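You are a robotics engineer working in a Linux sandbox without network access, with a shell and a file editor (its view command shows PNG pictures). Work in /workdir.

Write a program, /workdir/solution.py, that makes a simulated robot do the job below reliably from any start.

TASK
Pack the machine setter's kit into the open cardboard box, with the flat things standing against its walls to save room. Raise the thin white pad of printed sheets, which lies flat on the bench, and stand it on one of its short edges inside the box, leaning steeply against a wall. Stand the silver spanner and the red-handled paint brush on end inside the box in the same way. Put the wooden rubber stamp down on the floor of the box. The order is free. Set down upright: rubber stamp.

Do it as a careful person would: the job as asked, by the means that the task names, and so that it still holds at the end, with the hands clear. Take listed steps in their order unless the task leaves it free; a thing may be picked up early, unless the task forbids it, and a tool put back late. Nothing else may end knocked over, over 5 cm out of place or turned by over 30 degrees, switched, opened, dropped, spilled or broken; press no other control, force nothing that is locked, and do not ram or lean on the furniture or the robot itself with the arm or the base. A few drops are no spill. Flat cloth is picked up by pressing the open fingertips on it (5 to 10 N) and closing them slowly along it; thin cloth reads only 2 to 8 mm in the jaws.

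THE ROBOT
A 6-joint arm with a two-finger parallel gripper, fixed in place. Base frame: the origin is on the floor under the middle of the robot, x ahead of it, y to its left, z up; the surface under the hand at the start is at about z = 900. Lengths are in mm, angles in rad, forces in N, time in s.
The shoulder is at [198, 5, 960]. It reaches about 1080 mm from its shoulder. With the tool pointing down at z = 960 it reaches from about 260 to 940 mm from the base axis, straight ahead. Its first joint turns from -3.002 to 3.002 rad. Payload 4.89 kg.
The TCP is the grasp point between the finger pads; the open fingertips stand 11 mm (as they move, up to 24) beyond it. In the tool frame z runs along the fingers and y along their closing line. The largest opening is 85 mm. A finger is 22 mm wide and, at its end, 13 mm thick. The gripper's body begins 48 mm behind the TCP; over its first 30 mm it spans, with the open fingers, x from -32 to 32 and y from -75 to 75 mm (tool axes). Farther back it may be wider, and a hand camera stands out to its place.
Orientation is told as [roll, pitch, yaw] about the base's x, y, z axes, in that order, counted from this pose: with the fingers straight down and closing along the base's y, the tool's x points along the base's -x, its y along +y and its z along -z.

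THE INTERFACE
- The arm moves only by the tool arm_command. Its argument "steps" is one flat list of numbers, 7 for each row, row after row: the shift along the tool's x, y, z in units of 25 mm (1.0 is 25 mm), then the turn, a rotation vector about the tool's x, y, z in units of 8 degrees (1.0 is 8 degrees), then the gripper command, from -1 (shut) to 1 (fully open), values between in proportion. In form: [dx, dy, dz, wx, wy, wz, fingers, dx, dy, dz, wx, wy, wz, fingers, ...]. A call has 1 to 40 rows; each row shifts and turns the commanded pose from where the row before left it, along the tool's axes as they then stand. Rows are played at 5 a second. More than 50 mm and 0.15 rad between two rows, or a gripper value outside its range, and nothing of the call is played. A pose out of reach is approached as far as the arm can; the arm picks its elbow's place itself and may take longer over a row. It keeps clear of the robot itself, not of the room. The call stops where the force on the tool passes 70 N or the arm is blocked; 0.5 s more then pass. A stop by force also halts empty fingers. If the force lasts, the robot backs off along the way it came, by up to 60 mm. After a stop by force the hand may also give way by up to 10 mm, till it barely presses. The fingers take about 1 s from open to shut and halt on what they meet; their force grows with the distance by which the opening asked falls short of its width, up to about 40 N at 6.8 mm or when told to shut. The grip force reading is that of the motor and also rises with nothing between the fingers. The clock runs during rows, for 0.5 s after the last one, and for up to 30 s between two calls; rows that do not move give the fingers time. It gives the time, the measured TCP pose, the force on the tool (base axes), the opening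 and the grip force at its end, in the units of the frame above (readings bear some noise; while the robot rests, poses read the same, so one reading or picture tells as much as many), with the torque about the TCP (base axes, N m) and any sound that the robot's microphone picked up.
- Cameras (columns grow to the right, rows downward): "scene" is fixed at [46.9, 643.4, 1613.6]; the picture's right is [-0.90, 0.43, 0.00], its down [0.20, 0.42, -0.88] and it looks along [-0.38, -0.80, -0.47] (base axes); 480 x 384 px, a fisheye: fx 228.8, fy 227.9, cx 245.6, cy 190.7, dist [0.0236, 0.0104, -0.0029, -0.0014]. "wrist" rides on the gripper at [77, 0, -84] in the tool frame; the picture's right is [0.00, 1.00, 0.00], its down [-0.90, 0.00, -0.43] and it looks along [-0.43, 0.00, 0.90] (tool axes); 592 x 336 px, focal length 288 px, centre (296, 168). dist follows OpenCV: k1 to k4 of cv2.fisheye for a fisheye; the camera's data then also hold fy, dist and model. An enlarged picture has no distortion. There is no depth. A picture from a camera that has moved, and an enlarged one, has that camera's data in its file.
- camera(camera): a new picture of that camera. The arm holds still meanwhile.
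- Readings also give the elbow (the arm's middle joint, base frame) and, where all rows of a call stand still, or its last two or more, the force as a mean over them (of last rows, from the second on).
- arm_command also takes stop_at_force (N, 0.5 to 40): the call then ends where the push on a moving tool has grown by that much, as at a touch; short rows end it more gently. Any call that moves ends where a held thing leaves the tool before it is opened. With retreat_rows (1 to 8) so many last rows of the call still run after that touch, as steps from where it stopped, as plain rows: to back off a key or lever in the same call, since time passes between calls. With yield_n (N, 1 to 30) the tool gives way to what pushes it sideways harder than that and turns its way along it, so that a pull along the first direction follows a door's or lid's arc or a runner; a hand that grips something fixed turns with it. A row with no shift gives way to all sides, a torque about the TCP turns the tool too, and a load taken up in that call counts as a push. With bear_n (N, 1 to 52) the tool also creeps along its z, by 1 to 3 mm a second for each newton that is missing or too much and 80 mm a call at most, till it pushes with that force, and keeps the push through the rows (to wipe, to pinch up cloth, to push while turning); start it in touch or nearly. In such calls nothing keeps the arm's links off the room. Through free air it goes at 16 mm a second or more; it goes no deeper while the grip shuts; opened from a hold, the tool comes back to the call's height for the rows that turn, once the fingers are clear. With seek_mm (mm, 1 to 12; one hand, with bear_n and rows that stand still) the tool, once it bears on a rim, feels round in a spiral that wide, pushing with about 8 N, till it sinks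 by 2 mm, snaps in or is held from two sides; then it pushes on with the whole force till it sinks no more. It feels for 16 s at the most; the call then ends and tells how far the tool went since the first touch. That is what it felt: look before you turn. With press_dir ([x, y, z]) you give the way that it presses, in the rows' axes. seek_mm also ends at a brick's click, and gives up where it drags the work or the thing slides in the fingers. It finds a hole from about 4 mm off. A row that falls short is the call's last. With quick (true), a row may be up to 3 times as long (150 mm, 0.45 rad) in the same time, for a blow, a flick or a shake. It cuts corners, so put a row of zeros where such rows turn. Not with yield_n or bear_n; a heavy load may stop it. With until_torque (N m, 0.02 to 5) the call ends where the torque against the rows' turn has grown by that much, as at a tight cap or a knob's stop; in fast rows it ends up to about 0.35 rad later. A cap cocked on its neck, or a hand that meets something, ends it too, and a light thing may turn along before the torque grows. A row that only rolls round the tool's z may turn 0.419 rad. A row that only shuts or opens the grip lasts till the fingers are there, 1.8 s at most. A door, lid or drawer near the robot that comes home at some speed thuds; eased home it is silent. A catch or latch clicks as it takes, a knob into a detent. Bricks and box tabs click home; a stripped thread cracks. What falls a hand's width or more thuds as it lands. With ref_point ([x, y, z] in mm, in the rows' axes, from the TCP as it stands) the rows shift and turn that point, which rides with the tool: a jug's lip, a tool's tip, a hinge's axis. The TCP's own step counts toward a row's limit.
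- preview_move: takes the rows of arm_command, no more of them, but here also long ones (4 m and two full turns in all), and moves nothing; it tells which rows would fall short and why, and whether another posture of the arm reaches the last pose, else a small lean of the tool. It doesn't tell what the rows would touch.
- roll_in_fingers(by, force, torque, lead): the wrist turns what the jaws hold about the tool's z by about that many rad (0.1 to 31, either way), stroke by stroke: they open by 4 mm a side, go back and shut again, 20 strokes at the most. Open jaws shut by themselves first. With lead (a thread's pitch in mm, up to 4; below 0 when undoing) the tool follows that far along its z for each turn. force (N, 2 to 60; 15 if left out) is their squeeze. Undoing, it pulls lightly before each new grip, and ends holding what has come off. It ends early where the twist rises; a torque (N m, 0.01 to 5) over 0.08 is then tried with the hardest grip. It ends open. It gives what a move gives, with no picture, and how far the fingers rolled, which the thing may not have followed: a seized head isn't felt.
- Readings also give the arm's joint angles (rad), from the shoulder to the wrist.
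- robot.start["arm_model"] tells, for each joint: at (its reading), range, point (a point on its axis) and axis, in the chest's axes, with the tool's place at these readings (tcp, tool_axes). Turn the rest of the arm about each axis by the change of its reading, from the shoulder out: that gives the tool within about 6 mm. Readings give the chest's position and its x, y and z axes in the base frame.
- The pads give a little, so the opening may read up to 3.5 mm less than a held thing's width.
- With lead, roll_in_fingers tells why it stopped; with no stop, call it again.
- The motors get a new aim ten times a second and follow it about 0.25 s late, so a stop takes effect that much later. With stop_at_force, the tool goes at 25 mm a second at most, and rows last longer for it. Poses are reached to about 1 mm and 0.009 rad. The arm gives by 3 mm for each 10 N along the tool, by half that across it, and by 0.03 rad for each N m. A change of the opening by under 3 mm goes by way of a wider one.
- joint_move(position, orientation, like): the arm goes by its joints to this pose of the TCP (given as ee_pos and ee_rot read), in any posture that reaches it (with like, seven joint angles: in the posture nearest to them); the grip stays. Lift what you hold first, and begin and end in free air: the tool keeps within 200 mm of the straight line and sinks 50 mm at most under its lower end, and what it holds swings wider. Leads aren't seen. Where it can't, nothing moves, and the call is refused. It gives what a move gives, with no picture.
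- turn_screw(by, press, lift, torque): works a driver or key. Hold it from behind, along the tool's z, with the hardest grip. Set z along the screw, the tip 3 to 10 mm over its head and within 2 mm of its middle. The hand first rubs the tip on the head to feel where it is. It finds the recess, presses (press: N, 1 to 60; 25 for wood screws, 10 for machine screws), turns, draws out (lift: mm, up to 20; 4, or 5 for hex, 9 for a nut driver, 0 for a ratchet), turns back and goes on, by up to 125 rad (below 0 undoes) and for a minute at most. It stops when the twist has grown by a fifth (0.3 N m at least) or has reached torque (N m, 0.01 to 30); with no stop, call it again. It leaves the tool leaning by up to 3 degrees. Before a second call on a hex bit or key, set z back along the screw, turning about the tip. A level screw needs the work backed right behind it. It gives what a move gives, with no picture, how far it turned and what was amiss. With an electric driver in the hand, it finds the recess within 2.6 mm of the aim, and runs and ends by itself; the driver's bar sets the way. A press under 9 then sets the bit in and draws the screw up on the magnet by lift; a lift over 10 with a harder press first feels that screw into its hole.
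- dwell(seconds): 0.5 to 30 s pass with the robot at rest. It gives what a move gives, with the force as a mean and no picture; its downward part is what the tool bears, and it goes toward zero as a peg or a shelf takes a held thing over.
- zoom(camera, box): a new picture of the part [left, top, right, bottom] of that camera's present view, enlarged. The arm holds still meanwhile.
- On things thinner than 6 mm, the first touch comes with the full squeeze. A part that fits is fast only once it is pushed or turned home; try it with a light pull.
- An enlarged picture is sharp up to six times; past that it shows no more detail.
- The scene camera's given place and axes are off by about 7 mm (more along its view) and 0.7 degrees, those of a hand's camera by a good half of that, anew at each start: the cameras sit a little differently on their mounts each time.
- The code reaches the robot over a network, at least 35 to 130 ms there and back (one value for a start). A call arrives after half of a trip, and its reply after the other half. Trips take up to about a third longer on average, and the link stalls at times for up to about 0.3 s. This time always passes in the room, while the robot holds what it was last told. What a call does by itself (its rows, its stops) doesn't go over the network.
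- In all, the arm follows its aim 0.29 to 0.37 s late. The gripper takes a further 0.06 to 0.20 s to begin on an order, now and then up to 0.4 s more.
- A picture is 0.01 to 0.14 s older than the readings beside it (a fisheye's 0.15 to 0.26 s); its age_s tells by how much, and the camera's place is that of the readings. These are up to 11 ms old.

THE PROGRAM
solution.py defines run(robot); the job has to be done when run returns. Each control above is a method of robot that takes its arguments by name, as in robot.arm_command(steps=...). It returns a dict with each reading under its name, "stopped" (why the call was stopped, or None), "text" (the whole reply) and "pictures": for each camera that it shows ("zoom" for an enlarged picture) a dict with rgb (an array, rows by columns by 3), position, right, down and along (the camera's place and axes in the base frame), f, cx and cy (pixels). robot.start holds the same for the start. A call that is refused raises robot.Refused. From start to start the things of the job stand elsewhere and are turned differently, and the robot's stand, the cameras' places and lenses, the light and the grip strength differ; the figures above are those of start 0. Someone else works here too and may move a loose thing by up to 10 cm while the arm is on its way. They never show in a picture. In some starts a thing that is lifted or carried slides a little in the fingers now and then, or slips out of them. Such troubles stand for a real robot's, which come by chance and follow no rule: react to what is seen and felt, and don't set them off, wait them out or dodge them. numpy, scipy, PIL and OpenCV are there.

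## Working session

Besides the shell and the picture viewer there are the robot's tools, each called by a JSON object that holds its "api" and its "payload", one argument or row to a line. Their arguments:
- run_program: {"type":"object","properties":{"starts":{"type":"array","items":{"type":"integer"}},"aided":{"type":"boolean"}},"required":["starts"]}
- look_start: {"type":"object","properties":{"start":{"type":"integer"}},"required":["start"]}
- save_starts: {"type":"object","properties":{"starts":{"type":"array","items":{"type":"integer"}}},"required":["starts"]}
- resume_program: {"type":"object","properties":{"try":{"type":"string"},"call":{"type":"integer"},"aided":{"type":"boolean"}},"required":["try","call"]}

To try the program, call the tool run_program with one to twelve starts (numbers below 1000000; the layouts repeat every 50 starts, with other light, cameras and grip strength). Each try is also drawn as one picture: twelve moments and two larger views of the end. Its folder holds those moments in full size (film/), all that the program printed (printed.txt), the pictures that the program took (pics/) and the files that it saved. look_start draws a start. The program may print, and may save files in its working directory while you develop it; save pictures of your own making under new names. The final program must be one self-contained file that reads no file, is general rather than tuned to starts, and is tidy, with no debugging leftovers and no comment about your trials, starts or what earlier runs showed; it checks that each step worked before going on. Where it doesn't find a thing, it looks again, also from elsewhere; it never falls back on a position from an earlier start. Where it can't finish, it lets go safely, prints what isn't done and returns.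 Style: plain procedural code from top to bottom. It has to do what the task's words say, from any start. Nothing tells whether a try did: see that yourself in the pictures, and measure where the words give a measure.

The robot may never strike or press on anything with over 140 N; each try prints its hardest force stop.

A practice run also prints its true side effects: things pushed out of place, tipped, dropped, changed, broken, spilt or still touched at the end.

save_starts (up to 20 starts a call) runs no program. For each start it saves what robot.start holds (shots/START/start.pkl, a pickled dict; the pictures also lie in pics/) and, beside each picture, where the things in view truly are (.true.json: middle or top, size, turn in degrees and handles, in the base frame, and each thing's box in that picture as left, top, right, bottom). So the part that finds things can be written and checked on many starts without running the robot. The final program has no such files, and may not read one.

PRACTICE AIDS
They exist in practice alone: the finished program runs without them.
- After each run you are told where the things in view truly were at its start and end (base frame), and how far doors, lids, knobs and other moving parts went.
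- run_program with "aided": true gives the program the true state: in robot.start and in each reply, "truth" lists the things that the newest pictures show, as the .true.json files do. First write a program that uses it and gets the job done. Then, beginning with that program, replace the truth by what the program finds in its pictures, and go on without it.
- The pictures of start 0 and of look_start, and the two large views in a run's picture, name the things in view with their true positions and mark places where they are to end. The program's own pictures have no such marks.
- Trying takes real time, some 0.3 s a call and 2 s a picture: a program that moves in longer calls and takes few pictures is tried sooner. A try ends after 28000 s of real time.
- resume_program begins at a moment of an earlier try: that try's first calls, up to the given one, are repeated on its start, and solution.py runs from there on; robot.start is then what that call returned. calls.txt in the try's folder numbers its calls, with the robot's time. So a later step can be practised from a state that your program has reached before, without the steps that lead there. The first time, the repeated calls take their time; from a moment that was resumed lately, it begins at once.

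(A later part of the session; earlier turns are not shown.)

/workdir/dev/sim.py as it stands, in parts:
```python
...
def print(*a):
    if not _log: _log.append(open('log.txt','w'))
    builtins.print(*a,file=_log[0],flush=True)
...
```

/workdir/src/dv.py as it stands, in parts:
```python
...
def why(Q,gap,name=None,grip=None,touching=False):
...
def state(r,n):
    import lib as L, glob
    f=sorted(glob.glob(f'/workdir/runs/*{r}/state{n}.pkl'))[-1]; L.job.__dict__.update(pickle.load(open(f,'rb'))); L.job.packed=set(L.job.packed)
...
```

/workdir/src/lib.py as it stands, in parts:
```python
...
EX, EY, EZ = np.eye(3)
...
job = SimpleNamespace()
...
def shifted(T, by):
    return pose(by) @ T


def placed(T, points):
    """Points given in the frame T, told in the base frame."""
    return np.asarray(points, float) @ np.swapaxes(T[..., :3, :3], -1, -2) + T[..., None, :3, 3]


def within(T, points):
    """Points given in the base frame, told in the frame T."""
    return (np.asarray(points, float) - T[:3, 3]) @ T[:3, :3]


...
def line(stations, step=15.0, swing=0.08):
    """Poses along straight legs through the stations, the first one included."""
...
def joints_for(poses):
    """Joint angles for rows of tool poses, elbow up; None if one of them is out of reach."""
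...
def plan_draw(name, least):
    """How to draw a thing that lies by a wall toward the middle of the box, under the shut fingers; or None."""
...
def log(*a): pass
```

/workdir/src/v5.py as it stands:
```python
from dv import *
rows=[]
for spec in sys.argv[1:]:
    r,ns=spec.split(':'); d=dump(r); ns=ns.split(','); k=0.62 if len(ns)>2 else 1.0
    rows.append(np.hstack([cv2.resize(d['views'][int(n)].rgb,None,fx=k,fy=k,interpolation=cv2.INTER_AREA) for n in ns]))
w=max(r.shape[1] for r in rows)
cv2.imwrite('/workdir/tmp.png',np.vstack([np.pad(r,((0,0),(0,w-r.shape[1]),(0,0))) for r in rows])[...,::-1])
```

{"api": "run_program", "payload": {
  "starts": [105,106,107],
  "aided": true
}}

```text
start 105: the program ran to its end; ended at 3730 s after 1198 calls; force stops 0; side effects: none; picture: runs/028_start105/film.png
truly, at the start (base frame, mm): pad of moulding recipe sheets middle [393.0, 352.0, 903.0], turned 12.0 degrees; open cardboard box middle [460.0, -73.0, 1000.0], turned -166.0 degrees; spanner middle [415.0, 782.0, 904.0], turned 42.0 degrees; paint brush middle [594.0, 400.0, 908.0], turned -44.0 degrees; rubber stamp middle [360.0, -635.0, 939.0], turned 132.0 degrees
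truly, at the end (base frame, mm): pad of moulding recipe sheets middle [609.0, 356.0, 903.0], turned -119.0 degrees; open cardboard box middle [462.0, -64.0, 1000.0], turned -167.0 degrees; spanner middle [567.0, -43.0, 991.0], turned -162.0 degrees; paint brush middle [448.0, 6.0, 1014.0], turned -77.0 degrees; rubber stamp middle [456.0, -130.0, 945.0], turned -43.0 degrees; tester ram middle [830.0, 410.0, 1164.0], slid to 0.0 (shut 0.0, open 58.0); plastic cup middle [609.0, 170.0, 953.0], turned -105.0 degrees; cracked cup middle [694.0, 250.0, 953.0], turned -85.0 degrees; green test key middle [730.0, 350.0, 947.0], slid to -0.0 (shut 0.0, open 3.0)
truly, parts that move: blue find part key slides from 0 (shut) to 3 (open) mm: -0 at the start, -0 to -0 on the way, -0 at the end; black forward key slides from 0 (shut) to 3 (open) mm: -0 at the start, -0 to -0 on the way, -0 at the end; white back key slides from 0 (shut) to 3 (open) mm: -0 at the start, -0 to -0 on the way, -0 at the end; yellow reset key slides from 0 (shut) to 3 (open) mm: -0 at the start, -0 to -0 on the way, -0 at the end; tester ram slides from 0 (shut) to 58 (open) mm: 0 at the start, 0 to 0 on the way, 0 at the end; kitchen scale tare button slides from 0 (shut) to 2 (open) mm: -0 at the start, -0 to -0 on the way, -0 at the end; blue air valve turns from 0 (shut) to 90 (open) degrees: 0 at the start, 0 to 0 on the way, 0 at the end; green test key slides from 0 (shut) to 3 (open) mm: -0 at the start, -0 to -0 on the way, -0 at the end
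 119.1 setback stamp the stamp slipped out of the fingers call45
 220.2 setback stamp the stamp slipped out of the fingers call79
 287.6 setback brush the brush slipped out of the fingers call105
 622.1 setback brush the brush slipped out of the fingers call207
 968.9 setback brush the brush slipped out of the fingers call324
1399.2 setback brush the brush could not be gripped call483
1465.4 setback spanner the spanner slipped out of the fingers call501
1966.8 setback spanner the spanner could not be gripped call658
2472.9 setback spanner the spanner could not be gripped call805
2958.5 setback spanner the spanner could not be gripped call952
3025.1 setback pad the box has no room for the pad call971
3067.1 setback pad the box has no room for the pad call982
3104.2 setback pad the box has no room for the pad call993
3177.6 setback pad the box has no room for the pad call1019
3396.8 setback brush the brush slipped out of the fingers call1092
3612.0 setback pad the pad slipped out of the fingers call1158
3697.4 setback pad the hand has no room to take the pad call1197
3 packed

start 106: the program ran to its end; ended at 1895 s after 636 calls; force stops 0; side effects: stamp tipped; stamp was dropped, not set down; picture: runs/028_start106/film.png
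truly, at the start (base frame, mm): pad of moulding recipe sheets middle [555.0, -111.0, 903.0], turned 90.0 degrees; open cardboard box middle [320.0, -383.0, 1000.0], turned 132.0 degrees; spanner middle [985.0, 280.0, 904.0], turned 107.0 degrees; paint brush middle [731.0, 84.0, 908.0], turned 163.0 degrees; rubber stamp middle [25.0, -760.0, 939.0], turned 23.0 degrees; carton top [320.0, -386.0, 906.0], turned 132.0 degrees
truly, at the end (base frame, mm): pad of moulding recipe sheets middle [286.0, -472.0, 978.0], turned -139.0 degrees; open cardboard box middle [319.0, -387.0, 1000.0], turned 131.0 degrees; spanner middle [388.0, -470.0, 991.0], turned 130.0 degrees; paint brush middle [372.0, -344.0, 1013.0], turned -138.0 degrees; rubber stamp middle [214.0, -370.0, 922.0], turned -13.0 degrees; carton top [319.0, -390.0, 906.0], turned 131.0 degrees
truly, parts that move: tester ram slides from 0 (shut) to 58 (open) mm: 0 at the start, 0 to 0 on the way, 0 at the end; kitchen scale tare button slides from 0 (shut) to 2 (open) mm: -0 at the start, -0 to -0 on the way, -0 at the end; green test key slides from 0 (shut) to 3 (open) mm: -0 at the start, -0 to -0 on the way, -0 at the end; blue air valve turns from 0 (shut) to 90 (open) degrees: 0 at the start, 0 to 0 on the way, 0 at the end; feed handwheel turns from 0 (shut) to 360 (open) degrees: -0 at the start, -0 to -0 on the way, -0 at the end; red belt off key slides from 0 (shut) to 3 (open) mm: -0 at the start, -0 to -0 on the way, -0 at the end; green belt on key slides from 0 (shut) to 3 (open) mm: -0 at the start, -0 to -0 on the way, -0 at the end; yellow reset key slides from 0 (shut) to 3 (open) mm: -0 at the start, -0 to -0 on the way, -0 at the end
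  98.5 setback stamp the stamp slipped out of the fingers call40
 521.5 setback stamp the stamp could not be gripped call178
 931.9 setback stamp the stamp could not be gripped call305
1327.8 setback stamp the stamp could not be gripped call432
1414.6 setback brush the brush slipped out of the fingers call462
1629.5 setback spanner the spanner slipped out of the fingers call548
1851.5 setback stamp the hand has no room to take the stamp call624
1872.7 setback stamp the hand has no room to take the stamp call635
3 packed

start 107: the program ran to its end; ended at 2105 s after 645 calls; force stops 0; side effects: none; picture: runs/028_start107/film.png
truly, at the start (base frame, mm): pad of moulding recipe sheets middle [480.0, -272.0, 903.0], turned 112.0 degrees; open cardboard box middle [369.0, -515.0, 1000.0], turned -45.0 degrees; spanner middle [950.0, 134.0, 904.0], turned 51.0 degrees; paint brush middle [680.0, -16.0, 908.0], turned -135.0 degrees; rubber stamp middle [61.0, -810.0, 939.0], turned 29.0 degrees; carton top [370.0, -511.0, 906.0], turned -45.0 degrees
truly, at the end (base frame, mm): pad of moulding recipe sheets middle [299.0, -542.0, 978.0], turned -136.0 degrees; open cardboard box middle [370.0, -509.0, 1000.0], turned -46.0 degrees; spanner middle [298.0, -428.0, 991.0], turned -45.0 degrees; paint brush middle [417.0, -454.0, 1013.0], turned -138.0 degrees; rubber stamp middle [403.0, -531.0, 945.0], turned 133.0 degrees; carton top [371.0, -505.0, 906.0], turned -46.0 degrees; plastic cup middle [642.0, -472.0, 953.0], turned -150.0 degrees; blue find part key middle [564.0, -655.0, 952.0], slid to -0.0 (shut 0.0, open 3.0); black forward key middle [599.0, -620.0, 952.0], slid to -0.0 (shut 0.0, open 3.0)
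truly, parts that move: tester ram slides from 0 (shut) to 58 (open) mm: 0 at the start, 0 to 0 on the way, 0 at the end; kitchen scale tare button slides from 0 (shut) to 2 (open) mm: -0 at the start, -0 to -0 on the way, -0 at the end; green test key slides from 0 (shut) to 3 (open) mm: -0 at the start, -0 to -0 on the way, -0 at the end; yellow reset key slides from 0 (shut) to 3 (open) mm: -0 at the start, -0 to -0 on the way, -0 at the end; green belt on key slides from 0 (shut) to 3 (open) mm: -0 at the start, -0 to -0 on the way, -0 at the end; blue find part key slides from 0 (shut) to 3 (open) mm: -0 at the start, -0 to -0 on the way, -0 at the end; feed handwheel turns from 0 (shut) to 360 (open) degrees: -0 at the start, -0 to -0 on the way, -0 at the end; red belt off key slides from 0 (shut) to 3 (open) mm: -0 at the start, -0 to -0 on the way, -0 at the end
 103.6 setback stamp the stamp slipped out of the fingers call38
 555.7 setback stamp the stamp could not be gripped call169
 974.8 setback stamp the stamp could not be gripped call287
1393.1 setback stamp the stamp could not be gripped call405
1430.4 setback brush the brush slipped out of the fingers call415
1458.9 setback brush the brush slipped out of the fingers call430
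1483.5 setback brush the brush slipped out of the fingers call443
1581.2 setback spanner the spanner slipped out of the fingers call484
1672.1 setback spanner the spanner slipped out of the fingers call515
1700.2 setback spanner the spanner slipped out of the fingers call529
1825.5 setback pad the pad slipped out of the fingers call573
4 packed
```

```bash
cd /workdir; cat > src/lg.sh <<'E'
# lg.sh run from to
awk -v a=$2 -v b=$3 '$1>=a && $1<=b' /workdir/runs/*$1/log.txt | grep -v -E "OTHER|spot box|held None| rim | inbox [a-z]+ (0\.[4-9]|1\.)| held [a-z]+$" | sed -E 's/(pic[0-9]+ ){3}//; s/stopped in row [0-9]+: //; s/; the commanded pose is now the measured one//; s/ +/ /g; s/\.[0-9]+ /  /;s/  / /' | cut -c1-${4:-130}
E
sh src/lg.sh 028_start105 118 700
```

```text
 119 dropped call45
 119 setback stamp the stamp slipped out of the fingers call45
 120 call46 SLIP stamp [-142.3 -93.9 227.2] -> [-172.9 -101.8 277.9] w 0.0 tilt 89 since 25.0 z 1258.6
 126 MOVED stamp [ 360. -635. 939.] 132.00 -> [ 498. -129. 922.] -23.00 tilt 89 pic18
 135 deep stamp 0.65 [499.0 -128.5 923.0 y-23.9] pic22 err [0.7 0.8] -0.9 tilt 89 my 89 dz 1 pic22
 135 move stamp draw call57
 163 touch -3.04
 172 MOVED stamp [ 498. -129. 922.] -23.00 -> [474. -92. 922.] -23.00 tilt 89 pic23
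 180 deep stamp 0.70 [475.9 -91.7 923.0 y-23.7] pic27 err [1.7 1. ] -0.7 tilt 89 my 89 dz 1 pic27
 180 move stamp shift call73
 215 shut 30.80 32.00
 220 call79 STOP the held thing left the tool [] rows 18 p [465.4, -112.2, 1062.0] w 0.0 held stamp since 4.3
 220 call79 SLIP stamp [21.3 -0.3 12.9] -> [ 35.5 -10.7 117.1] w 0.0 tilt 0 since 4.3 z 1062.0
 220 setback stamp the stamp slipped out of the fingers call79
 221 call80 SLIP stamp [ 35.5 -10.7 117.1] -> [ 34.8 -10.7 176.9] w 0.0 tilt 0 since 6.0 z 1121.8
 226 MOVED stamp [474. -92. 922.] -23.00 -> [470. -75. 945.] 0.00 tilt 0 pic28
 234 deep stamp 0.61 [471.3 -74.8 945.0 y0.2] pic32 err [1.3 0.2] 0.2 tilt 0 my 0 dz 0 pic32
 234 move brush take call91
 256 spot brush 0.89 [593.9 399.6 908.5 y-45.1] err [ 0.2 -0.3] -1.1 tilt 0 pic33
 263 touch 0.08
 267 shut 30.50 28.68
 271 grip 0.83 [-0.1 0.6 1.2 0.7] 3.91 pic34 inhand [46.8 -0. 65.1] model [46.7 0.7 65.1] tilt 0 model 0
 280 call102 SLIP brush [46.8 -0. 65.1] -> [40.4 0.2 71.5] w 30.5 tilt 83 since 13.1 z 1321.9
 282 DROP brush call103
 284 call104 SLIP brush [40.5 1.1 71.5] -> [369.2 69.9 206.3] w 60.5 tilt 179 since 17.1 z 1322.7
 287 dropped call105
 287 setback brush the brush slipped out of the fingers call105
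 289 call106 SLIP brush [369.2 69.9 206.3] -> [418.1 62.6 239.5] w 0.1 tilt 179 since 21.4 z 1382.3
 295 MOVED brush [595. 399. 979.] -45.00 -> [424. -30. 914.] -4.00 tilt 179 pic35
 308 deep brush 0.66 [425.9 -29.1 916.5 y-2.9] pic39 err [1.8 1. ] 1.1 tilt 179 my 3 dz 2 pic39
 308 move brush draw call117
 352 touch -3.49
 360 MOVED brush [424. -30. 914.] -4.00 -> [445. -51. 914.] -10.00 tilt 179 pic40
 360 MOVED stamp [469. -77. 945.] -1.00 -> [470. -97. 945.] -9.00 tilt 0 pic40
 369 deep brush 0.72 [445.8 -50.2 916.6 y-9.2] pic44 err [0.6 1. ] 0.8 tilt 179 my 3 dz 3 pic44
 369 move brush shift call133
 404 touch 12.51
 423 deep brush 0.73 [447.9 -48.1 916.6 y-11.2] pic49 err [1.6 1.3] 0.8 tilt 179 my 3 dz 3 pic49
 423 move brush shift call150
 453 touch 3.35
 461 shut 3.90 19.91
 473 MOVED brush [446. -49. 914.] -12.00 -> [450. -39. 914.] -18.00 tilt 179 pic50
 481 deep brush 0.66 [452.6 -39.0 915.3 y-17.3] pic54 err [2.5 0.8] 0.7 tilt 179 my 1 dz 1 pic54
 481 move brush shift call168
 511 touch 10.80
 531 deep brush 0.69 [453.1 -38.2 916.0 y-17.0] pic59 err [2. 0.4] 0.0 tilt 179 my 2 dz 2 pic59
 531 move brush draw call184
 566 touch -3.30
 574 MOVED brush [451. -38. 914.] -17.00 -> [459. -62. 914.] -17.00 tilt 179 pic60
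 574 MOVED stamp [470. -97. 945.] -10.00 -> [ 469. -107. 945.] -17.00 tilt 0 pic60
 587 deep brush 0.70 [460.2 -61.0 916.5 y-17.0] pic64 err [0.9 1.3] -0.0 tilt 179 my 3 dz 2 pic64
 587 move brush shift call200
 616 touch 1.80
 620 shut 24.30 19.08
 622 call207 STOP the held thing left the tool [] rows 4 p [423.6, -51.7, 945.4] w 0.0 held brush since 1.4
 622 setback brush the brush slipped out of the fingers call207
 623 call208 SLIP brush [38. -0.3 32.2] -> [38.2 13.2 90.4] w 0.0 tilt 179 since 3.1 z 1005.1
 630 MOVED brush [459. -62. 914.] -17.00 -> [462. -56. 914.] -18.00 tilt 179 pic65
 638 deep brush 0.72 [463.8 -55.5 916.9 y-18.1] pic69 err [1.6 1. ] -0.1 tilt 179 my 4 dz 3 pic69
 638 move brush shift call219
 666 touch 10.70
 685 deep brush 0.71 [464.4 -54.6 914.6 y-19.6] pic74 err [1.1 0.9] 0.4 tilt 179 my 0 dz 1 pic74
 685 move brush shift call235
```

```bash
cd /workdir; sh src/lg.sh 028_start105 1460 1640 110; echo; sh src/lg.sh 028_start106 98 260 110; echo;  sh src/lg.sh 028_start107 103 260 110
```

```text
1460 call499 SLIP spanner [20. -1.4 54.1] -> [21.4 -0.7 56.2] w 13.0 tilt 89 since 24.8 z 1283.6
1460 DROP spanner call499
1462 call500 SLIP spanner [21.4 -0.7 56.2] -> [252.6 -33.5 268.7] w 60.2 tilt 174 since 26.9 z 1283.5
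1465 dropped call501
1465 setback spanner the spanner slipped out of the fingers call501
1467 call502 SLIP spanner [252.6 -33.5 268.7] -> [292.7 -31.1 315. ] w 0.2 tilt 174 since 31.5 z 1344.8
1473 MOVED spanner [416. 781. 974.] 43.00 -> [416. -52. 917.] -144.00 tilt 174 pic152
1473 MOVED stamp [471. -99. 945.] -19.00 -> [481. -99. 945.] -15.00 tilt 0 pic152
1482 deep spanner 0.50 [532.4 -32.4 927.9 y-110.5] pic156 err [-105.7 52.6] 33.5 tilt 174 my 8 dz 11 pic156
1482 move spanner draw call513
1519 touch -1.47
1537 deep spanner 0.51 [533.6 -31.9 927.4 y-112.1] pic161 err [-107. 52.9] 31.9 tilt 174 my 27 dz 10 pic161
1537 move spanner draw call529
1578 touch -2.99
1587 MOVED spanner [416. -52. 917.] -144.00 -> [413. -53. 917.] -144.00 tilt 174 pic162
1587 MOVED brush [484. -31. 914.] -23.00 -> [477. -33. 914.] -24.00 tilt 179 pic162
1595 deep spanner 0.51 [530.6 -36.4 924.3 y-118.2] pic166 err [-104.9 55.7] 25.8 tilt 174 my 39 dz 7 pic166
1595 move spanner draw call545
1632 touch -6.91

 98 dropped call40
 98 setback stamp the stamp slipped out of the fingers call40
 100 call41 SLIP stamp [ 68.9 -54.7 279. ] -> [ 64.9 -61.5 338.8] w 0.0 tilt 107 since 16.5 z 1266.8
 105 MOVED stamp [ 25. -760. 939.] 23.00 -> [ 212. -368. 928.] -8.00 tilt 107 pic15
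 113 deep stamp 0.51 [214.3 -371.7 923.0 y-17.4] pic19 err [ 2.8 -3.4] -9.4 tilt 107 my 89 dz -5 pic19
 113 move stamp draw call52
 142 touch 15.59
 156 deep stamp 0.52 [213.4 -372.7 923.0 y-17.3] pic24 err [ 1.1 -4.6] -9.3 tilt 107 my 89 dz -5 pic24
 156 move stamp draw call66
 186 touch 17.74
 200 deep stamp 0.52 [213.6 -372.3 923.0 y-17.2] pic29 err [ 1.2 -4.1] -9.2 tilt 107 my 89 dz -4 pic29
 200 move stamp draw call80
 231 touch 15.52
 246 deep stamp 0.52 [213.6 -373.1 923.0 y-16.3] pic34 err [ 1.3 -4.9] -8.3 tilt 106 my 89 dz -4 pic34
 246 move stamp draw call94

 103 dropped call38
 103 setback stamp the stamp slipped out of the fingers call38
 105 call39 SLIP stamp [180.7 -68.9 221.9] -> [192.8 -77.3 247.9] w 0.0 tilt 89 since 20.1 z 1239.2
 109 MOVED stamp [ 61. -810. 939.] 29.00 -> [ 421. -581. 922.] -67.00 tilt 89 pic14
 122 deep stamp 0.60 [422.0 -580.9 923.0 y-66.2] pic18 err [0.3 1. ] 0.8 tilt 89 my 89 dz 1 pic18
 122 move stamp draw call49
 155 touch -0.55
 175 deep stamp 0.61 [421.6 -580.9 923.0 y-66.2] pic23 err [0.2 0.6] 0.8 tilt 89 my 89 dz 1 pic23
 175 move stamp draw call65
 206 touch 58.21
 222 deep stamp 0.61 [421.9 -581.3 923.0 y-65.5] pic28 err [0.6 0.7] 1.5 tilt 89 my 89 dz 1 pic28
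 222 move stamp draw call78
 252 touch 58.24
```

```bash
cd /workdir/src; python - <<'E'
from dv import *
from lib import *
for r,n in (('028_start107',49),('028_start107',65),('028_start106',52)):
    state(r,n); w=plan_draw('stamp',4); T=job.things['stamp']; B=np.linalg.inv(job.box)
    print(r,'stamp',(B@T)[:3,3].round(),(B@T)[:3,2].round(1),'tip in stamp',within(T,placed(w[0],[[0,0,24]])[0]).round(),'tool z,y',(B@w[0])[:3,2].round(2),(B@w[0])[:3,1].round(2))
    print(why(joints_for(line([shifted(w[0],225*EZ),w[0]])),0,'stamp',None,True))
E
sed -n 66,70p ../runs/028_start107/calls.txt | cut -c1-200; python v5.py 028_start107:16 028_start106:17; python -c "
import cv2;i=cv2.imread('/workdir/tmp.png');cv2.imwrite('/workdir/tmp.png',__import__('numpy').hstack([i[:260,130:460],i[336:596,130:460]]))"
```

```text
028_start107 stamp [ 87. -12.  23.] [-0.4 -0.9  0. ] tip in stamp [ 0. 14.  6.] tool z,y [ 0.26  0.   -0.97] [-0.  1. -0.]
box 7 row 11/17 [  0. -63. -58.  13.] at [ 307. -181.  186.] total 7
028_start107 stamp [ 85. -14.  23.] [-0.4 -0.9  0. ] tip in stamp [-0. 11.  6.] tool z,y [ 0.  0. -1.] [-0.  1.  0.]
box 5 row 10/17 [  0. -63. -44.  13.] at [ 328. -182.  187.] total 5
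028_start106 stamp [-81. -69.  23.] [ 0.5 -0.9  0. ] tip in stamp [ 22.   4. -29.] tool z,y [-0.18 -0.18 -0.97] [-0.68 -0.68  0.26]
box 10 row 13/17 [ 82.   0. -97.  22.] at [ 119. -115.  185.] total 10
66 198.2 s arm_command
67 206.1 s arm_command
68 210.1 s arm_command
69 214.2 s arm_command
70 214.3 s camera
```

View /workdir/tmp.png

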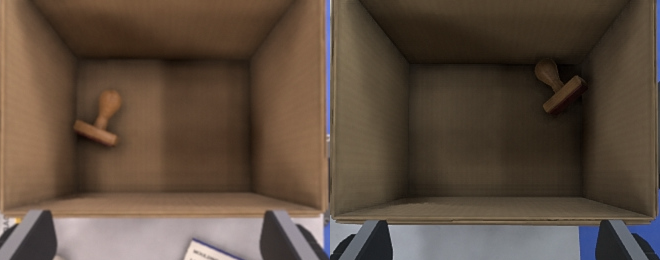

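```bash
cd /workdir; ls; wc -l src/*.py | tail -50; cat src/mk.sh
```

```text
__pycache__
data
dev
pics
runs
shots
sol_015.py
solution.py
src
start0
tmp.png
tmp_mast.png
  2001 src/lib.py
    13 src/prep.py
    19 src/st.py
    10 src/t.py
    13 src/t10.py
    24 src/t11.py
    16 src/t12.py
    15 src/t13.py
    14 src/t14.py
    14 src/t15.py
    13 src/t16.py
     9 src/t17.py
    18 src/t18.py
    12 src/t19.py
    27 src/t20.py
    17 src/t21.py
     6 src/t22.py
    11 src/t23.py
    14 src/t24.py
    14 src/t25.py
    18 src/t26.py
    17 src/t27.py
    20 src/t28.py
    16 src/t3.py
     6 src/t4.py
    17 src/t5.py
    19 src/t6.py
    21 src/t7.py
     7 src/t8.py
     7 src/t9.py
    20 src/v1.py
    11 src/v10.py
    10 src/v2.py
    18 src/v3.py
    13 src/v4.py
     7 src/v5.py
     9 src/v6.py
    14 src/v7.py
    17 src/v8.py
    13 src/v9.py
    80 src/x_dev.py
    17 src/x_drift.py
    16 src/x_drop.py
    21 src/x_drop0.py
    20 src/x_mast.py
    22 src/x_prev.py
    42 src/x_probe.py
    22 src/x_res.py
    14 src/x_survey.py
  6865 total
cd /workdir/src && cat a_head.py b_pics.py c_find.py c_grip.py c_hbox.py d_*.py > core.py && (cat core.py; echo; echo 'def log(*a): pass') > lib.py && cat core.py ${1:-x_dev.py} > ../solution.py && python -m py_compile ../solution.py
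```

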